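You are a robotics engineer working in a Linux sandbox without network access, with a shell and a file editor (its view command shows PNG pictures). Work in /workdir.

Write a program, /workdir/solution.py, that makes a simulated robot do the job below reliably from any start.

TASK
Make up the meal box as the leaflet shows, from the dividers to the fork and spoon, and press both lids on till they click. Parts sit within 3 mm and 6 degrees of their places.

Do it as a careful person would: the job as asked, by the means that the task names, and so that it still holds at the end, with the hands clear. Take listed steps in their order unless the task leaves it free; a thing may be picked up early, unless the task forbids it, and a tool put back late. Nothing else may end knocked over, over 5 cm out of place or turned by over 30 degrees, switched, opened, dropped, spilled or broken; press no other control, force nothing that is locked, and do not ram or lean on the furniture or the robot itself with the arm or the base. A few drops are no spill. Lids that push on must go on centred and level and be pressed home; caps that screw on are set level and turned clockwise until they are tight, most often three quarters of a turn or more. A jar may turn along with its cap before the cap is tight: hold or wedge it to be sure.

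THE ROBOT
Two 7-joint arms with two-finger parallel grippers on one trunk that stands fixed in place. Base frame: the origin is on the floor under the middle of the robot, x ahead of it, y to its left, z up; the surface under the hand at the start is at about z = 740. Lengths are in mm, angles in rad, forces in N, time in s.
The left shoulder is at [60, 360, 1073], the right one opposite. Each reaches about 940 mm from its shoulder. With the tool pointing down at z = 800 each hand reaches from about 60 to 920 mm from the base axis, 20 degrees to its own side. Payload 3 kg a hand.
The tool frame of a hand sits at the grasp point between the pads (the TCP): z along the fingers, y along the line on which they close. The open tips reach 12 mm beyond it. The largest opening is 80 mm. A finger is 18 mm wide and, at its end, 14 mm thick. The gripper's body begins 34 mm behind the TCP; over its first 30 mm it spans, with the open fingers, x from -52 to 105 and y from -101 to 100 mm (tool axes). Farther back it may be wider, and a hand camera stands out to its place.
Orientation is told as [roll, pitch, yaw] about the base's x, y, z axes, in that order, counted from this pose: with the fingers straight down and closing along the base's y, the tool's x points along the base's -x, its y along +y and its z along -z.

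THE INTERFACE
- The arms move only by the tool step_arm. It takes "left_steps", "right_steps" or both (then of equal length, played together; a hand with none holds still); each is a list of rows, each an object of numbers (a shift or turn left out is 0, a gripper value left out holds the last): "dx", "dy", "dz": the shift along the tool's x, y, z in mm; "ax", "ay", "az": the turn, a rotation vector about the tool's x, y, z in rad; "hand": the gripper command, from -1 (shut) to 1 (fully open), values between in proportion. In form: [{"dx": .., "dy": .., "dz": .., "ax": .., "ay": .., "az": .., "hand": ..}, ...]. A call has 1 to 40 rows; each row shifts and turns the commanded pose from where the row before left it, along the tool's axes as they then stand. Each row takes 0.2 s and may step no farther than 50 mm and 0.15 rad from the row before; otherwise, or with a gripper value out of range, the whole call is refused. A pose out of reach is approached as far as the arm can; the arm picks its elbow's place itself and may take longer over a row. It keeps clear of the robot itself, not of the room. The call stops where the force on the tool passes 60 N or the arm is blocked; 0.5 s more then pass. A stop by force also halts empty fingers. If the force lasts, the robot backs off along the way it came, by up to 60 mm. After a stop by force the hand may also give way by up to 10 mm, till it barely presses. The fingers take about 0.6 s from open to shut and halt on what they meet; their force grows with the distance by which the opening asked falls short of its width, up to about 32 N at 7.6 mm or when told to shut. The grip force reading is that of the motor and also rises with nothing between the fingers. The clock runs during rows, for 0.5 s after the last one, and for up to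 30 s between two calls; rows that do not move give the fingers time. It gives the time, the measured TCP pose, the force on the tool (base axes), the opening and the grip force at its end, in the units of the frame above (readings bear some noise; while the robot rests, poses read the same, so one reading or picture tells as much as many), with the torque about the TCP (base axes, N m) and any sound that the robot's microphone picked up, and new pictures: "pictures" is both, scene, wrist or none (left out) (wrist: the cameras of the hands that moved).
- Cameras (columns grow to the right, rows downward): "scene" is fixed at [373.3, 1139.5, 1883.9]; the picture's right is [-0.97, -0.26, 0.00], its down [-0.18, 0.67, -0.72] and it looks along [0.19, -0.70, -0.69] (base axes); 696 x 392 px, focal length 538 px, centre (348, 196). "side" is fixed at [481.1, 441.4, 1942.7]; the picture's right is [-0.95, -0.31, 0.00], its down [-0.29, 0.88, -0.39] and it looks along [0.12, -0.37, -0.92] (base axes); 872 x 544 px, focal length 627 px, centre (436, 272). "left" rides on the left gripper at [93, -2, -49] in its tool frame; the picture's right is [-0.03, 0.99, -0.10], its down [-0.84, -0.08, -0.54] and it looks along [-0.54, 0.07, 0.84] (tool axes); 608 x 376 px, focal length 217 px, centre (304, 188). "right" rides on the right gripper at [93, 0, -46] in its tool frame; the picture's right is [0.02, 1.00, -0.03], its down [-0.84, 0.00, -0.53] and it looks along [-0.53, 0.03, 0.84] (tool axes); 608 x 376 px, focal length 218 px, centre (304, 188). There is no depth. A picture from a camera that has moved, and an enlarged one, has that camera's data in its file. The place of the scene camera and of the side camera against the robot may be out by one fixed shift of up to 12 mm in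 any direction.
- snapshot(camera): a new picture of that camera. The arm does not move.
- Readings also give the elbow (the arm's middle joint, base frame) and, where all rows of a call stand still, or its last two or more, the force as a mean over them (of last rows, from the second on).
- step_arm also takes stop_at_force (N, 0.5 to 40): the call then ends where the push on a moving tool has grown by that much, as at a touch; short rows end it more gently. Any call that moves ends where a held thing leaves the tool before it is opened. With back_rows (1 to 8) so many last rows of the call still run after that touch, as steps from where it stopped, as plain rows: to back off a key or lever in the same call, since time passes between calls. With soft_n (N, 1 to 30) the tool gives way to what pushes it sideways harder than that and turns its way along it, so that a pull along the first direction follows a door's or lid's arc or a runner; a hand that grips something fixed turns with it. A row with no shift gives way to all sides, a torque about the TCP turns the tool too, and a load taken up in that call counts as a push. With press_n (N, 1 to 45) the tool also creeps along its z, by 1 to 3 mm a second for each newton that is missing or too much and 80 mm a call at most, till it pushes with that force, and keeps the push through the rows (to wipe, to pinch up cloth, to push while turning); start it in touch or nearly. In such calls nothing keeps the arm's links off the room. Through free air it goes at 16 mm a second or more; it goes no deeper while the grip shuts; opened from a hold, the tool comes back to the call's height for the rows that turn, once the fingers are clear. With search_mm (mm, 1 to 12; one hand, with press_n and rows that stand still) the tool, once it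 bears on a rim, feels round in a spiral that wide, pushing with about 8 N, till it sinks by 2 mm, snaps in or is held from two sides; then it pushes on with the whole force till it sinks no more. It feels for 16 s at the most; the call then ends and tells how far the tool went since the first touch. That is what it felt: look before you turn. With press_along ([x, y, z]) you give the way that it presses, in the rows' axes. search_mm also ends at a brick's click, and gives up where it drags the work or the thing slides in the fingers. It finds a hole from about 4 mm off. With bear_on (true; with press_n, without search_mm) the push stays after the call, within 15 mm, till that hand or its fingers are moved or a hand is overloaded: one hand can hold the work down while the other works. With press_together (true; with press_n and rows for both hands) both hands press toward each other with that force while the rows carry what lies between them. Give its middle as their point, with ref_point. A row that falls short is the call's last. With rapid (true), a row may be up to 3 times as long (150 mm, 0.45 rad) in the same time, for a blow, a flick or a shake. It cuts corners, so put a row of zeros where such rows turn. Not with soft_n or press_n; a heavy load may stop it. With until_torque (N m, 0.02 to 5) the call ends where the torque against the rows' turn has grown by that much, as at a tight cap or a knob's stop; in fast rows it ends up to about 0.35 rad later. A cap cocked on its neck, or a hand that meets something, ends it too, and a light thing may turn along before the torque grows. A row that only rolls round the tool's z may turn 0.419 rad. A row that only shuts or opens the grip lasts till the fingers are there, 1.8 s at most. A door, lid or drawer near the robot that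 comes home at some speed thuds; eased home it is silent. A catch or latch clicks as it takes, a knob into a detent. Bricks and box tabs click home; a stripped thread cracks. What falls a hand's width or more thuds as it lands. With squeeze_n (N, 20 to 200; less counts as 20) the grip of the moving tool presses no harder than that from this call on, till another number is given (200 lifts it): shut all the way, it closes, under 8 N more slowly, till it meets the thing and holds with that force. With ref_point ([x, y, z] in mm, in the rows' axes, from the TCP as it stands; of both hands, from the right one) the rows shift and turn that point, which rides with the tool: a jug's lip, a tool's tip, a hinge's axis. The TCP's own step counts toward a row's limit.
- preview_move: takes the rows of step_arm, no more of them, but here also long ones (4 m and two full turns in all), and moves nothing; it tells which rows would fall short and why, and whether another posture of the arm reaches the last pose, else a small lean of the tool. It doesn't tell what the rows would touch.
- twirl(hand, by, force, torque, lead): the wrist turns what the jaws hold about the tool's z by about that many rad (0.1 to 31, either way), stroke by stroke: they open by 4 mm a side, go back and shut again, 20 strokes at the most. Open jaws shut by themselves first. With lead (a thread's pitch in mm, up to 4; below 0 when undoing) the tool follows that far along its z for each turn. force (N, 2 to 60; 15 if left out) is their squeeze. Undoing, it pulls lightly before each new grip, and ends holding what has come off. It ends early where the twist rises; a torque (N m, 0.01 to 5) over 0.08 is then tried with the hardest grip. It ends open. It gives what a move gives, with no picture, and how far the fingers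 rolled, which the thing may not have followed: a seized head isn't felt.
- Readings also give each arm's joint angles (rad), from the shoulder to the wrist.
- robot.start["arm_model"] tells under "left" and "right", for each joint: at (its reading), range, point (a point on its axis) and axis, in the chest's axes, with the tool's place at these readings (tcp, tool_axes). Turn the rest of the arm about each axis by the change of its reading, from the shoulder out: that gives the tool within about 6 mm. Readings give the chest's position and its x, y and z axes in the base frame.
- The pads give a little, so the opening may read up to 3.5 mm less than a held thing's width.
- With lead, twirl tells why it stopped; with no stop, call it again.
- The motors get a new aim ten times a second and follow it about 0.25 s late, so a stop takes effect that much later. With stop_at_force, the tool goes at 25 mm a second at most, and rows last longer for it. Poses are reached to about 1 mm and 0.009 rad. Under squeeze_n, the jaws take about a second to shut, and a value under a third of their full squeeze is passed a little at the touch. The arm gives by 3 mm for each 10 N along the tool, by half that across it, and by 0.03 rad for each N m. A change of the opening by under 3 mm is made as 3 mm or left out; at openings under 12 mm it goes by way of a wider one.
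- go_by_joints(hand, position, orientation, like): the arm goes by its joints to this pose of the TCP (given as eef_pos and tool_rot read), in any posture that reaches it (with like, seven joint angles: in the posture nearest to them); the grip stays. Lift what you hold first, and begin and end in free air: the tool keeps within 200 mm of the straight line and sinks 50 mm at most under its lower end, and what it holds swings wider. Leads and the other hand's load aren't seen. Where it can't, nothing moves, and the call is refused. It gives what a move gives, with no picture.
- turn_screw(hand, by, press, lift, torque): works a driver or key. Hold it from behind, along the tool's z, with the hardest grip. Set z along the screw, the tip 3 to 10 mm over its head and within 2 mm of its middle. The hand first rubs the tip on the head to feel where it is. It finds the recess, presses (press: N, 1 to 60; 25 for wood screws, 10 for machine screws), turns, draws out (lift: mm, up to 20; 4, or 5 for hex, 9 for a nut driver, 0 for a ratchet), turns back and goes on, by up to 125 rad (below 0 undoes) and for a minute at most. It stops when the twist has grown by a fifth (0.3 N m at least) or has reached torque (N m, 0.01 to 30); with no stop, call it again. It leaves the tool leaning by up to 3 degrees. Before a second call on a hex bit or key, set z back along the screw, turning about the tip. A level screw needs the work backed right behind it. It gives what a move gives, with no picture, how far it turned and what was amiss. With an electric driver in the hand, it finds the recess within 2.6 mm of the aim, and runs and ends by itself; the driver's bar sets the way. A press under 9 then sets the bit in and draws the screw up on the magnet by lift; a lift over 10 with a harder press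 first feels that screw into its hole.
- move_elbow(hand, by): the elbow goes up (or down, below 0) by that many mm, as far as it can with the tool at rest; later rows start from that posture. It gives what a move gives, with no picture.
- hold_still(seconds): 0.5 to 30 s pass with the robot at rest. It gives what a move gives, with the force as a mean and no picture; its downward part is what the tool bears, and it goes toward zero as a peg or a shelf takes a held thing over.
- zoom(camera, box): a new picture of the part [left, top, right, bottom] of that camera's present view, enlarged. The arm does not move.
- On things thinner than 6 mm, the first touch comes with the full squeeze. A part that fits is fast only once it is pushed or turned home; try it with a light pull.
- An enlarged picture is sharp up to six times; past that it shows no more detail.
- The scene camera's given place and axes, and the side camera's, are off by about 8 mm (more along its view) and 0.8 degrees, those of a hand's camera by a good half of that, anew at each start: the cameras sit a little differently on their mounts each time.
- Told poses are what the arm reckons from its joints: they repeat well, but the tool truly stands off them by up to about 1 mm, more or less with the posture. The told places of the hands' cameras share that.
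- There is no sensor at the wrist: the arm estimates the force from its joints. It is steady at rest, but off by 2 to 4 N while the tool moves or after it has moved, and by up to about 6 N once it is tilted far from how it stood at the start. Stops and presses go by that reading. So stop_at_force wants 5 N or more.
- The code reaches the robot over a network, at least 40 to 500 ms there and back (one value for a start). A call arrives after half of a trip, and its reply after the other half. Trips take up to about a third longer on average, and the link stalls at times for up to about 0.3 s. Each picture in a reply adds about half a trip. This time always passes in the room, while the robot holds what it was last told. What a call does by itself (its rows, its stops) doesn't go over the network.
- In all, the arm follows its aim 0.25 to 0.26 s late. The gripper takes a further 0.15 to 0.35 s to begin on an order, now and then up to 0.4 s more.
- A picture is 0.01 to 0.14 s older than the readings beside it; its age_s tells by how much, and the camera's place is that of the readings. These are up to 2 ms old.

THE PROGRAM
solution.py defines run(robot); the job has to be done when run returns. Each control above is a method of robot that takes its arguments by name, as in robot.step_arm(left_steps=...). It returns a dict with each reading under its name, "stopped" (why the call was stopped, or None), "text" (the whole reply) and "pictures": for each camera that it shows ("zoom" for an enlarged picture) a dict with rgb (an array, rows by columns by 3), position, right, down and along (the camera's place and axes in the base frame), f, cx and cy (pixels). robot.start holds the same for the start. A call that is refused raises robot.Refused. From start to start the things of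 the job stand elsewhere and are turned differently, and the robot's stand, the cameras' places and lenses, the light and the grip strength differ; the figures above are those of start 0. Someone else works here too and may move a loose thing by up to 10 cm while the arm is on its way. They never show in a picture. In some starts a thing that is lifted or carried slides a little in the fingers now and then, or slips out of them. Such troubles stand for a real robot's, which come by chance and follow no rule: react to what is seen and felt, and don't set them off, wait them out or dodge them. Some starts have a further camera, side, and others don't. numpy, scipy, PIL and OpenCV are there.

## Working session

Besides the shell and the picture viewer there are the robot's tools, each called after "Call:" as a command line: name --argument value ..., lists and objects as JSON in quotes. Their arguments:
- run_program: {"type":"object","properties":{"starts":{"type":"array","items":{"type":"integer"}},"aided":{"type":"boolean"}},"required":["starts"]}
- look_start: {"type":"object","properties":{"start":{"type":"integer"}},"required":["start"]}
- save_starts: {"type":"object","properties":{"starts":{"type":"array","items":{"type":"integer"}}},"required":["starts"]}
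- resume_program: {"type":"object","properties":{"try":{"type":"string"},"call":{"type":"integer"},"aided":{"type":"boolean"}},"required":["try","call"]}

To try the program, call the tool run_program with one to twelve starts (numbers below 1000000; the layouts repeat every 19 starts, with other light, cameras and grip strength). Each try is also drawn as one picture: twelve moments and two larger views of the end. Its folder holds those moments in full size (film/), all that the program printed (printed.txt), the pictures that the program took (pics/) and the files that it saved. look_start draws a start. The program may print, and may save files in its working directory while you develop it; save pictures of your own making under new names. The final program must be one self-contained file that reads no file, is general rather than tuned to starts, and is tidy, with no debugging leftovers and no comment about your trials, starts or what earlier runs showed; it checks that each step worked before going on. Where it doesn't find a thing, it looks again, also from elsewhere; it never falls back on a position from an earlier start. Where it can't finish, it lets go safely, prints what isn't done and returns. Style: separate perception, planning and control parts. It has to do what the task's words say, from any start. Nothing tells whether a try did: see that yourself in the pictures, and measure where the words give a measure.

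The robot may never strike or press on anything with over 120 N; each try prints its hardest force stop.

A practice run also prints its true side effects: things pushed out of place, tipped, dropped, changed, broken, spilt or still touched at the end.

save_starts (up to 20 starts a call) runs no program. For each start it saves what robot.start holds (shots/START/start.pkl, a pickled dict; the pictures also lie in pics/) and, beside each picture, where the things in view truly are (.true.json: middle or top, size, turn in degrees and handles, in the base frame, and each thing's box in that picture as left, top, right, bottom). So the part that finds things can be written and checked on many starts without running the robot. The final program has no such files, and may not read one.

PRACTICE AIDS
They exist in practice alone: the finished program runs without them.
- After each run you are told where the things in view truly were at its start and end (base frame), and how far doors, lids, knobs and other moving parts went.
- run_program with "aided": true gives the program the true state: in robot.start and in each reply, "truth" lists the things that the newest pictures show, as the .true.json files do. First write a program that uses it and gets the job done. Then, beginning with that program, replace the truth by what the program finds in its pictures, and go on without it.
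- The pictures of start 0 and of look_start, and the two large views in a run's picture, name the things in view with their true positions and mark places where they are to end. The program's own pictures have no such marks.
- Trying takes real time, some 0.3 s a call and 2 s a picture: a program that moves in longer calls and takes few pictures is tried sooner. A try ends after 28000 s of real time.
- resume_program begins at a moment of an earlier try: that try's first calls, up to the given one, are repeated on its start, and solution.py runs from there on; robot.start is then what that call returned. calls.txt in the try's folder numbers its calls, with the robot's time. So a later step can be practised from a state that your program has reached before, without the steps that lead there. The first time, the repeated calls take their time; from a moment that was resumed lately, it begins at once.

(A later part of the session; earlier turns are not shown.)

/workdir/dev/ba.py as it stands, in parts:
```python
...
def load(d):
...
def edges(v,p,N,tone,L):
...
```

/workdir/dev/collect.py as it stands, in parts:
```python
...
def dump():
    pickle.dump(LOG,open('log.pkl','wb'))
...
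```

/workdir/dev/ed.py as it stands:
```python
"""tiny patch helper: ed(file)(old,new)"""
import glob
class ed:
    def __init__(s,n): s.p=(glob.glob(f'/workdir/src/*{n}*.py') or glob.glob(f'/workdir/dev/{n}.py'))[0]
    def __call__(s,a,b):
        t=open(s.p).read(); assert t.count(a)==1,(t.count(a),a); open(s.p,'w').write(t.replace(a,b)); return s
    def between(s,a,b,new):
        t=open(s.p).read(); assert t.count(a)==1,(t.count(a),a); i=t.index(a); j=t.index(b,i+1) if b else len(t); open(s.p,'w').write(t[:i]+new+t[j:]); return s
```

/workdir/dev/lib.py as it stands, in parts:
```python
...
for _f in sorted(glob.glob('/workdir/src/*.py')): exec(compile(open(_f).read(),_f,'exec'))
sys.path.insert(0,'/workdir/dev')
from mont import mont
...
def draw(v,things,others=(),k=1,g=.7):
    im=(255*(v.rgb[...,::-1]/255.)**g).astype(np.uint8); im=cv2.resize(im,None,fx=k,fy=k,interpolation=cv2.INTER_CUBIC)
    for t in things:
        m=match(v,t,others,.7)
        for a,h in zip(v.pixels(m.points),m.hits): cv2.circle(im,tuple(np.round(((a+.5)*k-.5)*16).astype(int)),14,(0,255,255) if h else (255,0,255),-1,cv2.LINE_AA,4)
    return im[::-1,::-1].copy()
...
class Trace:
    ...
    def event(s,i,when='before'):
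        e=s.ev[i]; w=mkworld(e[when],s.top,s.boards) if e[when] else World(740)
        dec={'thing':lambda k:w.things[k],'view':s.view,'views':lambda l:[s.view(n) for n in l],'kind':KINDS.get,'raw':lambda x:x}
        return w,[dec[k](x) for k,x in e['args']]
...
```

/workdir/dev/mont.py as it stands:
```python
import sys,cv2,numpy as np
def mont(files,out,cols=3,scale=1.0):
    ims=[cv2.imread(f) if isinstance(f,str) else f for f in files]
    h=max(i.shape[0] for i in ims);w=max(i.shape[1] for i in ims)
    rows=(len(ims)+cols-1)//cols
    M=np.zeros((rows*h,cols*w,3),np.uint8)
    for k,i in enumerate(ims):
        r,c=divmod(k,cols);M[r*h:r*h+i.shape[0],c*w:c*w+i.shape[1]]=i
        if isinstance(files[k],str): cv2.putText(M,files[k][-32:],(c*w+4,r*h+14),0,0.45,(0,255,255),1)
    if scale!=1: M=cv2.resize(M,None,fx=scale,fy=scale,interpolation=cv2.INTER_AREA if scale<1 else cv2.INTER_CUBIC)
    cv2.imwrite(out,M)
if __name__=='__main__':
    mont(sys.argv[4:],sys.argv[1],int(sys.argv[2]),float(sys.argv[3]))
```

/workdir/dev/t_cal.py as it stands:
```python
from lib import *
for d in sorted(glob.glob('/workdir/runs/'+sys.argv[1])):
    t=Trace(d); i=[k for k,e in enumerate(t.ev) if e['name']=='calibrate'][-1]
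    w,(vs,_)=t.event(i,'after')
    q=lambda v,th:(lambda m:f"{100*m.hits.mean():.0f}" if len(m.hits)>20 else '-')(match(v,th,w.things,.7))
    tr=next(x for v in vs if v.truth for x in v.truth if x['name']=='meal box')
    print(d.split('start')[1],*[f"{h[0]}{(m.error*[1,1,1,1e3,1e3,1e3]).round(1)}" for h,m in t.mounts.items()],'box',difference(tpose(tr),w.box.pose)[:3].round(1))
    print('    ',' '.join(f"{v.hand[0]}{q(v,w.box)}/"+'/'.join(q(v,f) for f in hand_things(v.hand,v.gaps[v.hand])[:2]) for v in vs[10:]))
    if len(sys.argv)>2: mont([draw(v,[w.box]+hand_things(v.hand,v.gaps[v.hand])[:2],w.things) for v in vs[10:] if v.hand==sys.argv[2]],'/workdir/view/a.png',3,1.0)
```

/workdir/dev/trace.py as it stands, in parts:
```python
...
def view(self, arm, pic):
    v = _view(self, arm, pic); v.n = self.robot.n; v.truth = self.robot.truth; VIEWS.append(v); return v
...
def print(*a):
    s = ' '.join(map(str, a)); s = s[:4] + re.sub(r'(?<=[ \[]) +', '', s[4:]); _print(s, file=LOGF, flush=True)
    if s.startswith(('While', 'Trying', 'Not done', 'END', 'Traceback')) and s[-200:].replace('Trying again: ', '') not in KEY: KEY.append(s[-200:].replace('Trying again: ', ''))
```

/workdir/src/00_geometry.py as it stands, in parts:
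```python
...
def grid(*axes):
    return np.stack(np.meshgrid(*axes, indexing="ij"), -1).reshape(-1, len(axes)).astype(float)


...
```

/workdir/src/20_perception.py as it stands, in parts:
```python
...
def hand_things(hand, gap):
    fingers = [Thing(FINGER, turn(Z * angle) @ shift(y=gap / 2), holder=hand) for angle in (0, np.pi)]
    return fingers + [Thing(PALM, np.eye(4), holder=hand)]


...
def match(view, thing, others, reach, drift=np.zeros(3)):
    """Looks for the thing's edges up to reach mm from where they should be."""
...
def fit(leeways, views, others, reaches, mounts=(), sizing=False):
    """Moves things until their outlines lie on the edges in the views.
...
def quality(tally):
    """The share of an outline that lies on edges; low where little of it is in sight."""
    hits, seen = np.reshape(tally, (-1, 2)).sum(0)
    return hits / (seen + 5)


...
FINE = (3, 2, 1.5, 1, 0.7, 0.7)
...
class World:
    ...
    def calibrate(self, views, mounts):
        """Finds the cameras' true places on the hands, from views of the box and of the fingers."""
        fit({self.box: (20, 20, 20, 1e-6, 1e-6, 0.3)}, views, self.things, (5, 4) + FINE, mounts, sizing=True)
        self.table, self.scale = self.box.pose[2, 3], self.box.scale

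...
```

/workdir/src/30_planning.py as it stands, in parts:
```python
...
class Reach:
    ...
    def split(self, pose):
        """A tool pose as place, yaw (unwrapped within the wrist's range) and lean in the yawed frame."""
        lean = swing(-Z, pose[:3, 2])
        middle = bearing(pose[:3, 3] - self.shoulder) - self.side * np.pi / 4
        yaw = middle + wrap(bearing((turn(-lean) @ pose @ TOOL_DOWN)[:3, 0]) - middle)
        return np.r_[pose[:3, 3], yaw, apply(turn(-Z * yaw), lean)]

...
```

View /workdir/view/a.png

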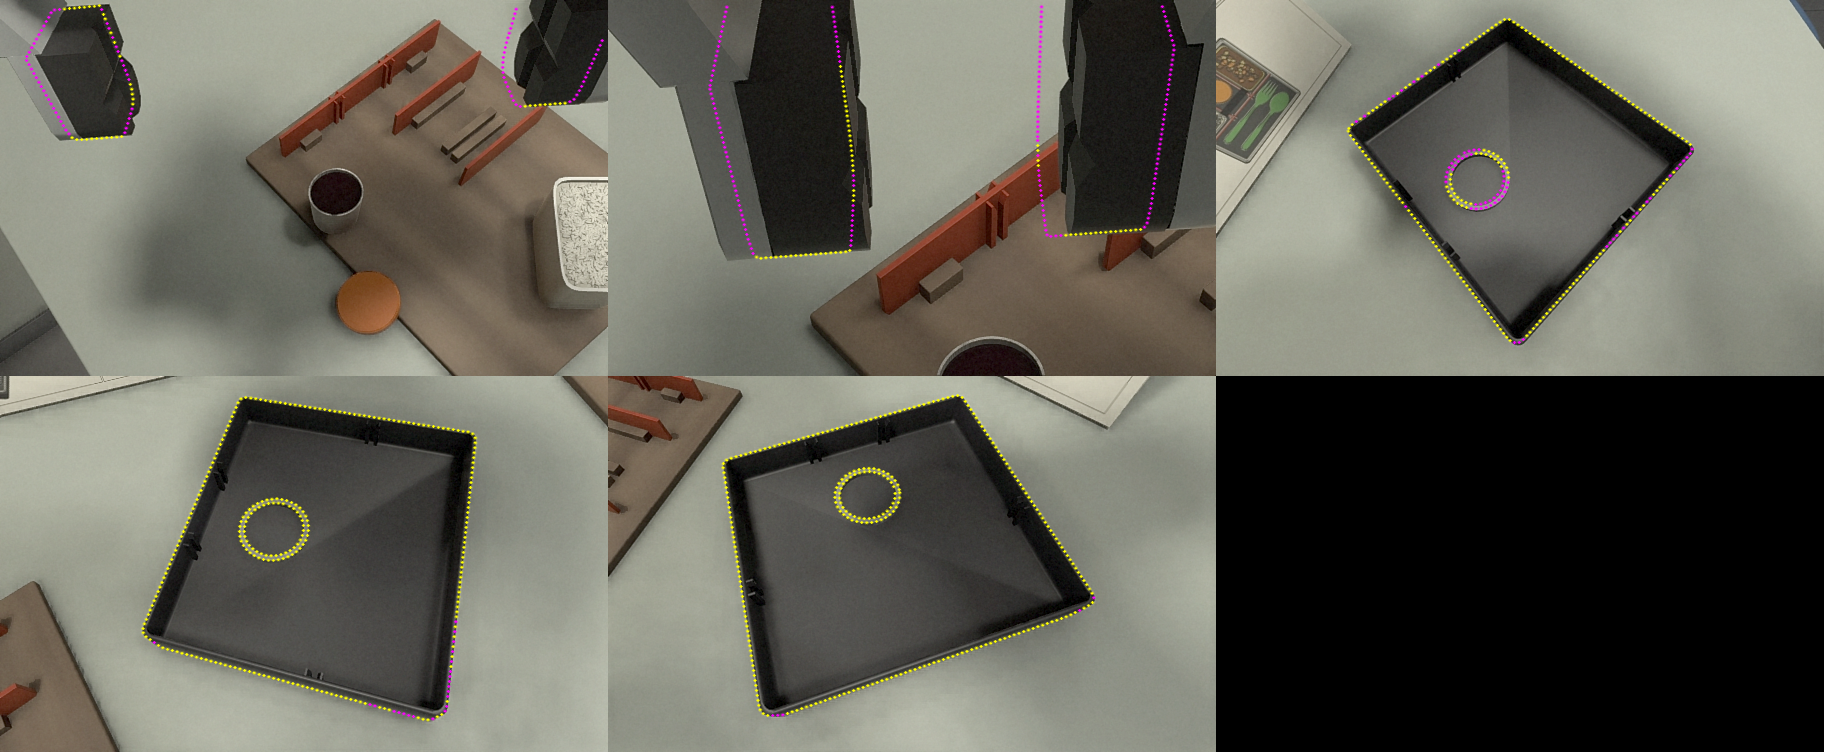

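```bash
cd /workdir && python3 - <<'E'
import sys; sys.path.insert(0,'dev')
from ed import ed
e=ed('perception')
e('''def tilted_guesses(thing):''','''def edge_count(things, views, others, reach=0.7):
    """How many points of the things' outlines lie on edges."""
    return sum(match(view, thing, others, reach).hits.sum() for view in views for thing in things(view))


def align_on_fingers(mount, views):
    """Finds roughly where a camera sits, from its views of its own hand's pads."""
    trials = []
    for guess in grid((0, 4, -4), [0], (0, 9, -9)):
        mount.error = np.r_[guess, 0, 0, 0]
        fit({}, views, [], (8, 5, 3, 3, 2, 1.5, 1), [mount])
        trials.append((sum(match(view, finger, [], 0.7).hits.sum() for view in views for finger in view.fingers), mount.error))
    mount.error = max(trials, key=lambda trial: trial[0])[1]


def tilted_guesses(thing):'''.split('\n\n\n',1)[1])
e('''    def pixels(self, points):''','''    @property
    def fingers(self):
        return hand_things(self.hand, self.gaps[self.hand])[:2]

    def pixels(self, points):''')
e("fingers = hand_things(view.hand, view.gaps[view.hand])[:2] if view.mount in mounts else []","fingers = view.fingers if view.mount in mounts else []")
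ed('job')('''        fit({}, close_views, [], (8, 8, 5, 5, 3, 2, 1), mounts)
''','''        for mount in mounts:
            align_on_fingers(mount, [view for view in close_views if view.mount is mount])
''')
e=ed('t_cal')
e('''    q=lambda''','''    t0=time.time(); w.things=w.things[:1]
    for m in t.mounts.values(): align_on_fingers(m,[v for v in vs[10:14] if v.mount is m])
    t1=time.time()-t0
    w.calibrate(vs[:14],list(t.mounts.values())); w.calibrate(vs,list(t.mounts.values()))
    pickle.dump(({h:m.error for h,m in t.mounts.items()},w.table,w.scale),open(d+'/recal.pkl','wb'))
    q=lambda''')
e("round(1))\n    print('    ',","round(1),round(t1),'s')\n    print('    ',")
e("""f"{v.hand[0]}{q(v,w.box)}/"+'/'.join(q(v,f) for f in hand_things(v.hand,v.gaps[v.hand])[:2]) for v in vs[10:]""","""v.hand[0]+('/'.join(q(v,f) for f in v.fingers) if v in vs[:14] else q(v,w.box)) for v in vs[10:]""")
E
(python3 dev/t_cal.py '014_start1[0-5]' > /tmp/a.txt & python3 dev/t_cal.py '014_start*[5-9]' > /tmp/b.txt; wait); cat /tmp/a.txt /tmp/b.txt| sed 's/  */ /g'
```

```text
10 l[ 2.8 0.4 1.5 -2.4 6.3 -3.2] r[ 0.2 -0.7 -1.6 2.2 -1.6 3. ] box [-0.7 -0.7 -0.4] 1 s
 l80/85 r82/80 l89/84 r86/84 l92 l100 l78 r75 r65 r47
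11 l[-0.5 1. -2.2 5.3 -7.3 3.9] r[-3.4 0. -4.9 -6.1 0.6 -6. ] box [ 0.1 0. -0.8] 0 s
 l77/81 r71/82 l71/84 r83/88 l90 l96 l97 r96 r100 r100
12 l[ 5.9 -1.3 2.9 1.8 -7.1 0. ] r[-0.5 -0.5 4.4 -0.7 -0.8 2. ] box [ 0.7 -0.3 -0.9] 0 s
 l79/92 r80/96 l87/91 r90/93 l100 l85 l100 r97 r99 r98
13 l[-4.3 -1.2 4.9 1.9 -3.2 7.6] r[ 1. 2. 1. -3.3 -13.9 -6.5] box [ 0.1 -1.3 -1. ] 0 s
 l92/71 r81/78 l83/86 r81/84 l87 l100 l99 r100 r100 r100
14 l[ 1.7 1.1 4.6 -0.5 -1.6 1. ] r[-0.3 -2.9 2.1 -2.3 6.6 5.5] box [-0.2 0.5 0.2] 0 s
 l80/82 r73/86 l85/86 r85/86 l85 l100 l98 r100 r100 r99
15 l[ 2.3 0.3 -5. -4.6 -6.8 8.7] r[-1.3 -1.8 8.8 -3.4 -2.8 -5.8] box [ 0.2 0.2 -0.6] 0 s
 l82/84 r91/91 l92/85 r87/88 l100 l100 l98 r99 r88 r100
15 l[ 2.3 0.3 -5. -4.6 -6.8 8.7] r[-1.3 -1.8 8.8 -3.4 -2.8 -5.8] box [ 0.2 0.2 -0.6] 1 s
 l82/84 r91/91 l92/85 r87/88 l100 l100 l98 r99 r88 r100
16 l[ 0.4 2.8 2.9 2.7 6.4 -1.2] r[-2.9 6.5 -7. -3.4 0.7 2.3] box [0.6 0.2 0.6] 0 s
 l79/80 r80/78 l86/80 r83/92 l100 l100 l100 r92 r98 r100
17 l[-0.4 -2.1 -0.4 -5.1 -5. -3.1] r[ 2.9 1.3 5.7 2.4 -6.1 0.2] box [-0.2 0.2 -0.1] 1 s
 l80/80 r85/90 l85/84 r85/83 l100 l100 l100 r100 r100 r98
18 l[ 2.8 -1.3 -4.4 8. -8.4 -1.1] r[-6.5 1.5 3.8 -4. -1. -3.8] box [ 0.5 0.6 -1.1] 1 s
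 l81/80 r90/82 l90/80 r84/86 l96 l100 l79 r72 r96 r47
5 l[ 1.9 1.9 9.5 1.3 -1.6 -1.4] r[ -2.3 0.5 -13.7 1.5 -3.6 1.8] box [ 0.3 -0.4 -0.5] 1 s
 l86/84 r76/78 l83/85 r89/84 l76 l100 l71 r98 r100 r99
8 l[ 0.1 -1.8 -3.5 -2.2 3.2 7.1] r[ 4.5 3.4 15. 2.9 8.4 -4.5] box [-0.1 0.6 -1.1] 0 s
 l79/80 r81/86 l88/85 r85/87 l77 l99 l99 r100 r100 r100
9 l[-2.3 1.2 12.9 3.8 1.7 5.2] r[ 0.7 6.1 -0.3 1.8 -9.3 6.6] box [ 0.4 -0.1 0.1] 1 s
 l93/90 r64/80 l87/91 r88/85 l67 l98 l98 r100 r100 r100
```

```bash
cd /workdir && cat > /tmp/t.py <<'E'
import sys; sys.path.insert(0,'/workdir/dev')
from lib import *
ims=[]
for s in (10,18,9,5):
    t=Trace(f'014_start{s}'); w,(vs,_)=t.event(3,'after'); e,_,_=pickle.load(open(t.d+'/recal.pkl','rb'))
    for h in e: t.mounts[h].error=e[h]
    w.calibrate(vs,list(t.mounts.values()))
    out=[]
    for v in vs[14:]:
        b=replace(w.box); q=quality(fit({b:(10,10,10,1e-6,1e-6,.2)},[v],[],FINE)[b]); out.append(f"{v.hand[0]}{(b.pose-w.box.pose)[:3,3].round(1)}{q:.2f}")
    print(s,*out)
    if s==10: ims=[draw(v,[w.box]) for v in vs[17:]]
mont(ims,'/workdir/view/a.png',3,1.0)
E
python3 /tmp/t.py | sed 's/  */ /g'
```

```text
10 l[-0.4 0.2 -0.4]0.98 l[-0. 0.2 -0.8]0.98 l[ 0.2 0.6 -0.1]0.98 r[-0.1 -0.9 0.2]0.90 r[-0.4 -1. 0.8]0.97 r[ 0.5 -0.5 0.5]0.93
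18 l[ 0.3 0.4 -0.1]0.98 l[ 0.4 0.2 -0.4]0.98 l[ 0.7 0.2 -0. ]0.98 r[-0.6 -0.1 0.3]0.83 r[-0.4 -0.2 0.2]0.98 r[-0.5 -1. 0.1]0.98
9 l[-0.2 -0.9 -0.9]0.82 l[0. 0.2 0.2]0.96 l[ 0.2 -0. 0.1]0.97 r[-0.3 0. 0.1]0.98 r[-0.1 -0.1 0.3]0.98 r[-0.1 -0. 0.2]0.98
5 l[ 0.1 -0.7 -0.6]0.82 l[-0.4 -0. 0.4]0.98 l[ 0.8 -0.4 -0.8]0.78 r[ 0.1 -0. -0.1]0.97 r[0.2 0.2 0.2]0.98 r[-0.3 0.2 0.4]0.99
```

View /workdir/view/a.png

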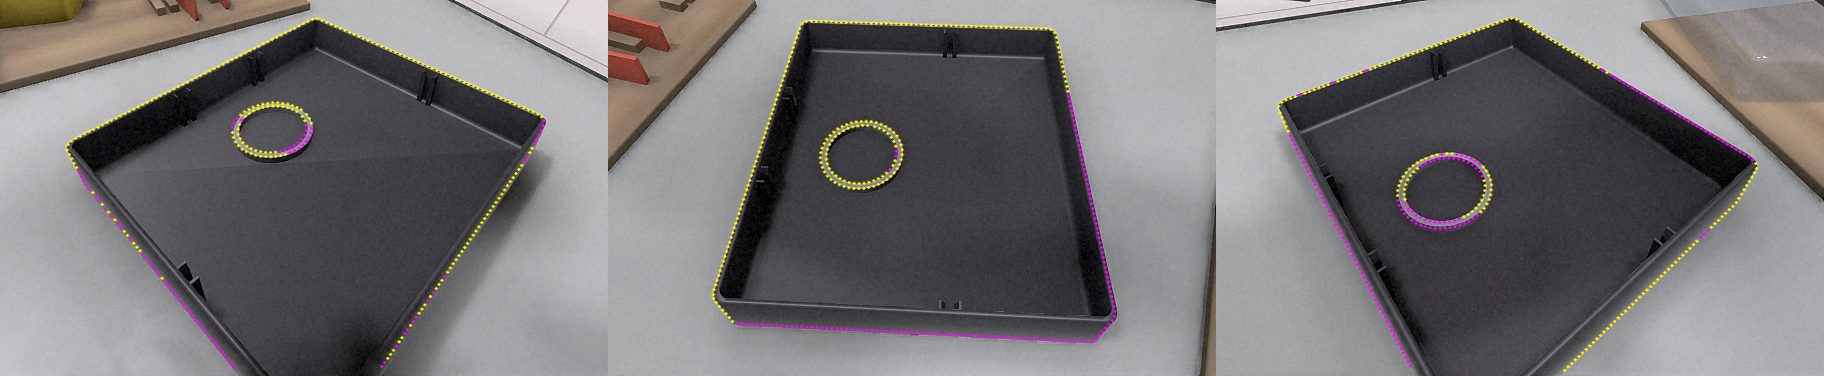

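```bash
cd /workdir && wc -l src/* && cat src/50_job.py
```

```text
    99 src/00_geometry.py
   241 src/10_shapes.py
   567 src/20_perception.py
   489 src/30_planning.py
   190 src/40_control.py
   487 src/50_job.py
  2073 total


# ======================================================================================
# The job
# ======================================================================================

@dataclass(frozen=True)
class Step:
    """A step of the leaflet: a part and its seat in the box (nominal size; the ring is on the side of +y)."""
    kind: Kind
    place: tuple
    yaw: float = 0.0
    entry: float = 28.0         # how far above its seat the part may first touch anything
    squeeze: float = 200.0
    catch: float = 0.0          # how far above its seat a lid stands before it clicks
    margins: tuple = (2.5, 2.5)     # how far it may be seen off its seat, along and across; more where walls guide it


STEPS = (Step(LONG, (0, -17, FLOOR), margins=(5, 2.5)),
         Step(SHORT, (-29.5, 35.75, FLOOR), np.pi / 2, margins=(5, 2.5)),
         Step(SHORT, (29.5, 35.75, FLOOR), np.pi / 2, margins=(5, 2.5)),
         Step(RICE, (-63, 36, FLOOR), squeeze=20),
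         Step(STEW, (63, 36, FLOOR), squeeze=20),
         Step(POT, (0, RING_Y, FLOOR), entry=8, squeeze=20),
         Step(CAP, (0, RING_Y, 32.4), entry=8, squeeze=20, catch=1.2, margins=(4, 4)),
         Step(FORK, (0, -35, FLOOR), entry=22, margins=(2.4, 1.8)),
         Step(SPOON, (0, -68, FLOOR), margins=(2.4, 1.8)),
         Step(LID, (0, 0, 23.3), entry=9, catch=1.7, margins=(4, 4)))

# Where the left hand looks the table over from (x, y, height over the table, yaw, pitch); the right mirrors it.
OUTLOOKS = ((570, 520, 290, -0.35, 0.25), (590, 170, 290, 0.0, 0.25), (760, 190, 290, 0.0, -0.2),
            (770, 450, 280, -1.2, 0.0), (790, 380, 280, -2.7, 0.0))
ROUGH_TABLE_Z = 740.0
ROUNDS = 16
LIFT = SAG + 12
# Where, round its measured seat, a part is tried after it has failed to go in.
RETRY_OFFSETS = ((0, 0), (0, 0), (1.3, 0), (-1.3, 0), (0, 1.3), (0, -1.3), (1.5, 1.5), (-1.5, -1.5), (1.5, -1.5), (-1.5, 1.5))


class Unfinished(Exception):
    """The job cannot go on."""


class Job:
    def __init__(self, robot):
        self.driver = Driver(robot)
        self.arms = self.driver.arms
        self.reaches = {name: arm.reach for name, arm in self.arms.items()}
        self.world = World(ROUGH_TABLE_Z)
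        self.steps = {}
        self.done = []
        self.presses = collections.Counter()
        self.caught = set()
        self.sources = {}
        self.misses = self.mishaps = 0
        self.working = self.arms["left"]

    # ---- Getting about -----------------------------------------------------------------

    def travel(self, arm, goal, gap=None, still=0):
        route = plan_route(self.world, arm.reach, arm.aim, goal, max(arm.gap, gap or 0), arm.load)
        self.driver.move({arm: route}, 25 if arm.load else 45, gap, still)

    def rest(self, arm):
        if not np.allclose(arm.aim, arm.rest):
            self.travel(arm, arm.rest)
            self.driver.untwist(arm)

    def turn_of(self, hand):
        """The arm that is to work next, with the other one out of its way."""
        self.working = self.arms[hand]
        self.rest(self.driver.other(self.working))
        return self.working

    def free_arm_for(self, thing):
        """Gives the turn to the empty hand that is best placed for a thing."""
        def distance(arm):
            return norm(arm.reach.shoulder - thing.middle) - 120 * (arm is self.working and self.world.in_box(thing))

        return self.turn_of(min((arm for arm in self.arms.values() if not arm.load), key=distance).name)

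    def best_arm(self, plan, purpose):
        """Gives the turn to the arm for which plan finds the cheapest pose; returns both."""
        plans = {arm: plan(arm) for arm in self.arms.values()}
        arm = min(plans, key=lambda arm: plans[arm][0] - (arm is self.working))
        if plans[arm][1] is None:
            raise Mishap(f"there is no way to {purpose}")
        return self.turn_of(arm.name), plans[arm][1]

    # ---- Looking -----------------------------------------------------------------------

    def look_out(self, outlook, offset=(0, 0, 0)):
        x, y, height, yaw, pitch = outlook
        poses = {arm: shift(*offset) @ tool_pose(x, 30 + y * arm.reach.side, ROUGH_TABLE_Z + height, yaw * arm.reach.side,
                                                 pitch=pitch) for arm in self.arms.values() if not arm.load}
        self.driver.move({arm: [at_height(arm.aim, pose[2, 3]), pose] for arm, pose in poses.items()}, gap=80, still=2)
        return [self.driver.look(arm) for arm in poses]

    def look_round(self, offset=(0, 0, 0)):
        return [view for outlook in OUTLOOKS for view in self.look_out(outlook, offset)]

    def look_at_fingers(self):
        views = []
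        for gap in (80, 20):
            self.driver.play({arm: [] for arm in self.arms.values()}, gap, still=6)
            pads = grid([0], (-gap / 2, gap / 2), [3])
            views += [self.driver.look(arm, apply(arm.tool, pads), 20) for arm in self.arms.values()]
        return views

    def look_closely(self, thing):
        arm = self.free_arm_for(thing)
        poses = plan_viewpoints(self.world, arm.reach, arm.mount, thing, arm.reach.split(arm.aim)[3] + self.mishaps % 3 * 0.6)
        views = []
        for pose in sorted(poses, key=lambda pose: norm(difference(arm.aim, pose)[:3])):
            self.travel(arm, pose, gap=80, still=2)
            views.append(self.driver.look(arm, (self.world.box if self.world.in_box(thing) else thing).skin))
        return views

    def survey(self):
        """Calibrates the cameras and finds the box, the parts and the lie of the table."""
        world = self.world = World(ROUGH_TABLE_Z)
        self.steps, mounts = {}, [arm.mount for arm in self.arms.values()]
        views = self.look_out(OUTLOOKS[0])
        close_views = self.look_at_fingers()
        for mount in mounts:
            align_on_fingers(mount, [view for view in close_views if view.mount is mount])
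        views += [view for outlook in OUTLOOKS[1:] for view in self.look_out(outlook)]
        feet = (ROUGH_TABLE_Z - 20, ROUGH_TABLE_Z + 20)
        if not world.find_box(views, feet):
            views += self.look_round((-40, 0, 40))
            if not world.find_box(views, feet):
                raise Unfinished("the box is nowhere to be seen")
        world.calibrate(views + close_views, mounts)
        world.find_leaflet(views)
        world.map_ground(views)
        for hand in self.arms:
            arm = self.turn_of(hand)
            for pose in plan_calibration(world, arm.reach, arm.mount):
                self.travel(arm, pose, still=2)
                close_views.append(self.driver.look(arm, world.box.skin))
        world.calibrate(views + close_views, mounts)
        for step in STEPS:
            thing = world.identify(step.kind, views)
            if not thing:
                views = self.look_round((-40, 0, -30))
                thing = world.identify(step.kind, views)
            if not thing:
                raise Unfinished(f"the {step.kind.name} is nowhere to be seen")
            world.things.append(thing)
            self.steps[thing] = step
        world.map_ground(views)
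        return True

    def search(self, thing):
        """Finds a thing that is not where it was: first near that place, then all over the table."""
        world, (x, y, _) = self.world, thing.middle
        arm = self.free_arm_for(thing)
        views = []
        for pose in plan_overlook(world, arm.reach, arm.mount, thing.middle):
            self.travel(arm, pose, gap=80, still=2)
            views.append(self.driver.look(arm))
        found = world.refind(thing, views, ((x - 180, x + 180), (y - 180, y + 180)))
        if not found:
            self.rest(arm)
            found = world.refind(thing, self.look_round(), world.WINDOW)
        thing.lost = False
        if not found:
            raise Mishap(f"the {thing.kind.name} is nowhere to be seen")

    def measure(self, thing):
        """Takes a thing's exact pose from close by, and returns the views."""
        views = self.look_closely(thing)
        for subject in [self.world.box] * bool(self.world.in_box(thing)) + [thing]:
            if not self.world.measure(subject, views):
                subject.lost = True
                raise Mishap(f"the {subject.kind.name} is not where it was")
        return views

    def check_unmoved(self, arm, target):
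        """Makes sure that the target and the things round it lie where they were seen."""
        moved = self.world.missing(self.driver.look(arm), target)
        for thing in moved:
            thing.lost = True
        if moved:
            raise Mishap(f"the {moved[0].kind.name} is not where it was")

    def sight_load(self, arm, base):
        """Measures how the load lies in the fingers and where its base stands, with the idle hand's help."""
        world, thing, watcher = self.world, arm.load, self.driver.other(arm)
        skin = apply(arm.tool, thing.skin)
        if np.allclose(watcher.aim, watcher.rest):
            pose = plan_watch(world, watcher.reach, watcher.mount, arm.reach, arm.tool, skin.mean(0))
            if pose is not None:
                self.travel(watcher, pose, gap=80, still=2)
        views = [self.driver.look(watcher, np.vstack([skin, world.box.skin])), self.driver.look(watcher, skin),
                 self.driver.look(arm), self.driver.look(arm, skin[norm(thing.skin, axis=1) < 70])]
        if not world.track_box(views):
            world.box.lost = True
            raise Mishap("the box is not where it was")
        if not world.measure_load(thing, views):
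            raise Mishap(f"the {thing.kind.name} cannot be made out in the fingers")
        world.match_up(thing, base, views)

    # ---- Taking and putting ------------------------------------------------------------

    def seat(self, thing):
        """A part's pose in the box once it is in its place."""
        step = self.steps[thing]
        return shift(*np.multiply(step.place, self.world.scale)) @ turn(Z * step.yaw)

    def take(self, thing, goal, squeeze=200.0):
        """Grips a thing so that it can be set down at goal, and lifts it; returns the arm that holds it."""
        pick = plan_transfer(self.world, self.reaches, thing, goal)
        if not pick:
            raise Mishap(f"there is no way to take the {thing.kind.name}")
        arm = self.turn_of(pick.hand)
        self.travel(arm, backed_off(pick.pose, 45), pick.opening)
        self.driver.settle(arm, backed_off(pick.pose, 30))
        self.check_unmoved(arm, thing)
        if self.driver.feel(arm, pick.pose) > 3:
            self.world.snags += list(fingertips(arm.tool, arm.gap))
            raise Mishap(f"the fingers met something on the way to the {thing.kind.name}")
        self.close_on(arm, thing, pick.grip, squeeze)
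        arm.hold(thing, shift(*difference(arm.tool, pick.pose)[:3] * (1, 0, 1)) @ inv(pick.grip.settled), pick.grip.width)
        self.sources[thing] = pick
        self.driver.move({arm: [raised(arm.aim, LIFT)]}, 7)
        return arm

    def close_on(self, arm, thing, grip, squeeze):
        opening = arm.gap
        self.driver.set_gap(arm, 0, squeeze)
        if not max(1.0, grip.width - 6) < arm.gap < grip.width + 3 + 30 * grip.roll:
            self.driver.set_gap(arm, opening)
            raise Mishap(f"the fingers did not close on the {thing.kind.name}")

    def let_go(self, arm):
        arm.unload()
        self.driver.set_gap(arm, release_gap(arm.gap))
        self.driver.move({arm: [backed_off(arm.aim, 35)]}, 12)

    def hand_over(self, giver, goal):
        """Passes the load to the other hand, which takes it so that it can be set down at goal."""
        world, thing, taker = self.world, giver.load, self.driver.other(giver)
        for _ in range(3):
            held = thing.pose
            _, grip, pose = plan_hand_over(world, giver.reach, taker.reach, thing, inv(held), giver.held_gap, goal)
            if not grip:
                raise Mishap(f"there is no way to pass the {thing.kind.name} to the other hand")
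            self.travel(giver, pose)
            self.travel(taker, backed_off(pose @ held @ grip.tool, 80), grip.width + 16, still=3)
            skin = apply(giver.tool, thing.skin)
            if not world.measure_load(thing, [self.driver.look(arm, skin) for arm in (giver, taker)]):
                raise Mishap(f"the {thing.kind.name} cannot be made out in the fingers")
            if hands_apart(thing.pose @ grip.tool, giver.held_gap + 12, taker.gap) > 3:
                break
            self.rest(taker)
        else:
            raise Mishap(f"the {thing.kind.name} keeps sliding in the fingers")
        pose = giver.tool @ thing.pose @ grip.tool
        try:
            self.driver.settle(taker, backed_off(pose, 25))
            if self.driver.feel(taker, pose) > 3:
                raise Mishap(f"the fingers met something on the way to the {thing.kind.name}")
            self.close_on(taker, thing, grip, 200)
            taker.hold(thing, shift(*difference(taker.tool, pose)[:3] * (1, 0, 1)) @ inv(grip.tool), grip.width)
            giver.load = None
        finally:
            empty = giver if taker.load else taker
            self.driver.set_gap(empty, empty.gap + 12)
            self.driver.move({empty: [backed_off(empty.aim, 80)]}, 15)

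    def put(self, arm):
        """Sets the load down in its seat."""
        world, thing = self.world, arm.load
        step = self.steps[thing]
        base = next(t for t in self.steps if t.kind is POT) if thing.kind is CAP else world.box
        goal = world.box.pose @ self.seat(thing)
        if base is not world.box:
            goal = shift(*(apply(base.frame(), Z * POT_Z) - goal[:3, 3]) * (1, 1, 0)) @ goal
        _, goal = placing(world, arm.reach, thing, inv(thing.pose), arm.held_gap, goal)
        on_base = inv(base.pose) @ goal
        highest = max(t.skin[:, 2].max() for t in world.things if t is world.box or world.in_box(t))
        hover, entry = highest + LIFT - 3 - goal[2, 3], step.entry * world.scale + 2
        self.travel(arm, raised(goal, hover) @ inv(thing.pose), still=2)
        for _ in range(4):
            held = thing.pose
            self.sight_load(arm, base)
            goal = base.pose @ on_base @ shift(*RETRY_OFFSETS[self.misses % len(RETRY_OFFSETS)])
            if thing.kind in (FORK, SPOON):
                goal = with_finger_room(world, thing, arm.gap, goal)
            seated = goal @ inv(thing.pose)
            self.driver.move({arm: [raised(seated, hover)]}, 15, still=2)
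            if norm(difference(held, thing.pose) * (1, 1, 1, 50, 50, 50)) > 8:
                continue
            if self.lower(arm, seated, (entry + 6, entry, 3, -1) if entry > 15 else (entry + 6, entry, -1)) < step.catch + 2.8 or self.clicked(thing):
                self.let_go(arm)
                self.misses = 0
                return
            self.misses += 1
            self.driver.move({arm: [at_height(arm.aim, seated[2, 3] + hover)]}, 8, still=2)
        raise Mishap(f"the {thing.kind.name} does not go into its seat")

    def clicked(self, thing):
        """Whether a lid has been heard to click since it was last taken."""
        if self.steps[thing].catch and self.driver.clicks:
            self.caught.add(thing)
        self.driver.clicks = 0
        return thing in self.caught

    def bring(self, thing):
        """Brings a part to its seat, by way of the other hand if the one that has it cannot set it down there."""
        goal = self.world.box.pose @ self.seat(thing)
        if not thing.holder:
            self.take(thing, goal, self.steps[thing].squeeze)
            self.presses[thing] = self.driver.clicks = 0
            self.caught.discard(thing)
        for _ in range(3):
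            arm = self.turn_of(thing.holder)
            if placing(self.world, arm.reach, thing, inv(thing.pose), arm.held_gap, goal)[0] < HOPELESS:
                self.put(arm)
                return
            self.hand_over(arm, goal)
        raise Mishap(f"neither hand can set the {thing.kind.name} down")

    def lower(self, arm, pose, heights):
        """Lowers the tool to a pose by way of these heights over it, till it bears; returns the height reached."""
        for height in heights:
            if self.driver.feel(arm, raised(pose, height), 5 if height == heights[0] else 1.8) > 1.5:
                break
        return arm.tool[2, 3] - pose[2, 3]

    def press_on(self, thing, forces):
        """Presses a part down in its middle with the shut fingers, harder each time, till it clicks."""
        top = apply(thing.frame(), Z * thing.kind.body.high[2])
        arm, pose = self.best_arm(lambda arm: plan_poke(self.world, arm.reach, thing, top, arm.aim),
                                  f"press the {thing.kind.name}")
        self.travel(arm, raised(pose, 25), gap=0)
        for force in forces:
            self.driver.settle(arm, raised(pose, 10))
            self.driver.feel(arm, raised(pose, -6), 1.5)
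            self.driver.press(arm, force)
            if self.clicked(thing):
                break
        self.presses[thing] += 1

    def push(self, thing, way):
        """Pushes a fork or spoon sideways with the shut fingers."""
        arm, (pose, gap) = self.best_arm(lambda arm: plan_push(self.world, arm.reach, thing, way),
                                         f"push the {thing.kind.name}")
        start = shift(*(-RUN_UP * way / norm(way))) @ pose
        self.travel(arm, raised(start, 50), gap)
        self.driver.settle(arm, raised(start, 40))
        if self.lower(arm, start, (27, 0)) > 3:
            raise Mishap(f"the fingers met something beside the {thing.kind.name}")
        self.driver.settle(arm, at_height(shift(*way) @ pose, arm.aim[2, 3]), 1.5)
        self.driver.move({arm: [shift(*(-1.5 * way / norm(way))) @ arm.aim, raised(start, 35)]}, 10)

    # ---- The steps ---------------------------------------------------------------------

    def misfit(self, thing):
        """How far a part is off its seat: shift and turn in the seat's axes."""
        pose = inv(self.world.box.pose @ self.seat(thing)) @ thing.pose
        turns = [rotvec(pose @ like) for like in likenesses(thing.kind)] if thing.kind.folds else [swing(Z, pose[:3, 2])]
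        middle = apply(inv(thing.pose), thing.middle)
        return apply(pose, middle) - middle, min(turns, key=norm)

    def station_box(self):
        """Brings the empty box to where the arms can fill it, unless it stands there; returns True once it does."""
        world, box = self.world, self.world.box
        if box.holder:
            self.set_down(self.arms[box.holder])
        self.measure(box)
        goal = plan_station(world, self.reaches, {thing: self.seat(thing) for thing in self.steps})
        if not np.allclose(goal, box.pose):
            arm = self.take(box, goal)
            self.travel(arm, raised(goal, LIFT) @ inv(box.pose), still=3)
            self.set_down(arm)
            self.measure(box)
        return True

    def set_down(self, arm):
        """Lowers the load onto whatever is under it, and lets go."""
        thing = arm.load
        self.driver.feel(arm, raised(arm.tool, self.world.table - 0.5 - apply(arm.tool, thing.skin)[:, 2].min()))
        self.let_go(arm)
        if thing is self.world.box:
            thing.pose = at_height(levelled(thing.pose), self.world.table)

    def in_place(self, thing):
        (x, y, z), turned = self.misfit(thing)
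        along, across = self.steps[thing].margins
        return np.hypot(x / along, y / across) < 1 and z < 2.2 and norm(turned) < 0.085

    def work_on(self, thing):
        """Looks how a part lies and does the next thing that is due; returns True once it sits as it should."""
        if thing.holder:
            self.bring(thing)
        self.measure(thing)
        catch, presses = self.steps[thing].catch, self.presses[thing]
        (x, y, z), turned = self.misfit(thing)
        sideways = -y * self.world.box.pose[:3, 1]
        fast = presses > 0 if self.clicked(thing) else presses > 1 and z < catch / 2
        if self.in_place(thing) and (fast or not catch):
            return True
        if catch and np.hypot(x, y) < 4 and z < catch + 3 and presses < 2:
            self.press_on(thing, (25, 45, 55))
        elif thing.kind in (LONG, SHORT, POT) and np.hypot(x, y) < 2.5 and z < 5 and not presses:
            self.press_on(thing, [15])
        elif abs(x) < 2.4 and abs(y) < 14 and z < 3 and norm(turned) < 0.15 and self.can_push(thing, sideways):
            self.push(thing, sideways)
        else:
            self.bring(thing)
        return False

    def can_push(self, thing, way):
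        return thing.kind in (FORK, SPOON) and norm(way) > 1 and any(
            plan_push(self.world, reach, thing, way)[1] for reach in self.reaches.values())

    def check_contents(self):
        """Looks the filled box over and puts right what has shifted; returns True if nothing had."""
        world = self.world
        views = self.measure(self.done[-1])
        shifted = [thing for thing in self.done if thing.kind is not POT
                   and (not self.in_place(thing) if world.measure(thing, views) else thing.kind is FORK)]
        return all([self.work_on(thing) for thing in shifted])

    def get_clear(self):
        """Brings both hands into free air; what has slipped out of them is taken to have fallen straight down."""
        for thing in self.world.things:
            if thing.lost:
                thing.pose = at_height(thing.pose, min(thing.pose[2, 3], self.world.table + 35))
        for arm in self.arms.values():
            lowest = apply(arm.tool, arm.load.skin if arm.load else hand_skin(0))[:, 2].min()
            if lowest < self.world.table + 60:
                self.driver.move({arm: [raised(arm.aim, self.world.table + 65 - lowest)]}, 10)

    def persist(self, action, *args):
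        """Repeats an action till it reports success, mending mishaps in between."""
        shaken = False
        for _ in range(ROUNDS):
            try:
                if shaken:
                    self.get_clear()
                for thing in self.world.things:
                    if thing.lost:
                        self.search(thing)
                shaken = False
                if action(*args):
                    return
            except Mishap as mishap:
                print(f"Trying again: {mishap}.")
                self.mishaps += 1
                shaken = True
        raise Unfinished("repeated attempts did not succeed")

    def make_up(self):
        self.persist(self.survey)
        self.persist(self.station_box)
        for thing in self.steps:
            if thing.kind is LID:
                self.persist(self.check_contents)
            self.persist(self.work_on, thing)
            self.done.append(thing)

    def wind_up(self):
        """Puts back whatever is still held and takes both hands clear."""
        self.get_clear()
        for arm in self.arms.values():
            if arm.load:
                pick = self.sources[self.turn_of(arm.name).load]
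                self.travel(arm, raised(pick.pose, LIFT) if pick.hand == arm.name else arm.rest)
                self.set_down(arm)
        self.rest(self.turn_of(self.working.name))


def run(robot):
    job = Job(robot)
    try:
        job.make_up()
    except Unfinished as reason:
        print(f"Not done: {', '.join(step.kind.name for step in STEPS[len(job.done):])}; {reason}.")
    for _ in range(3):
        try:
            job.wind_up()
            return
        except Mishap as mishap:
            print(f"While taking the hands clear, {mishap}.")
```

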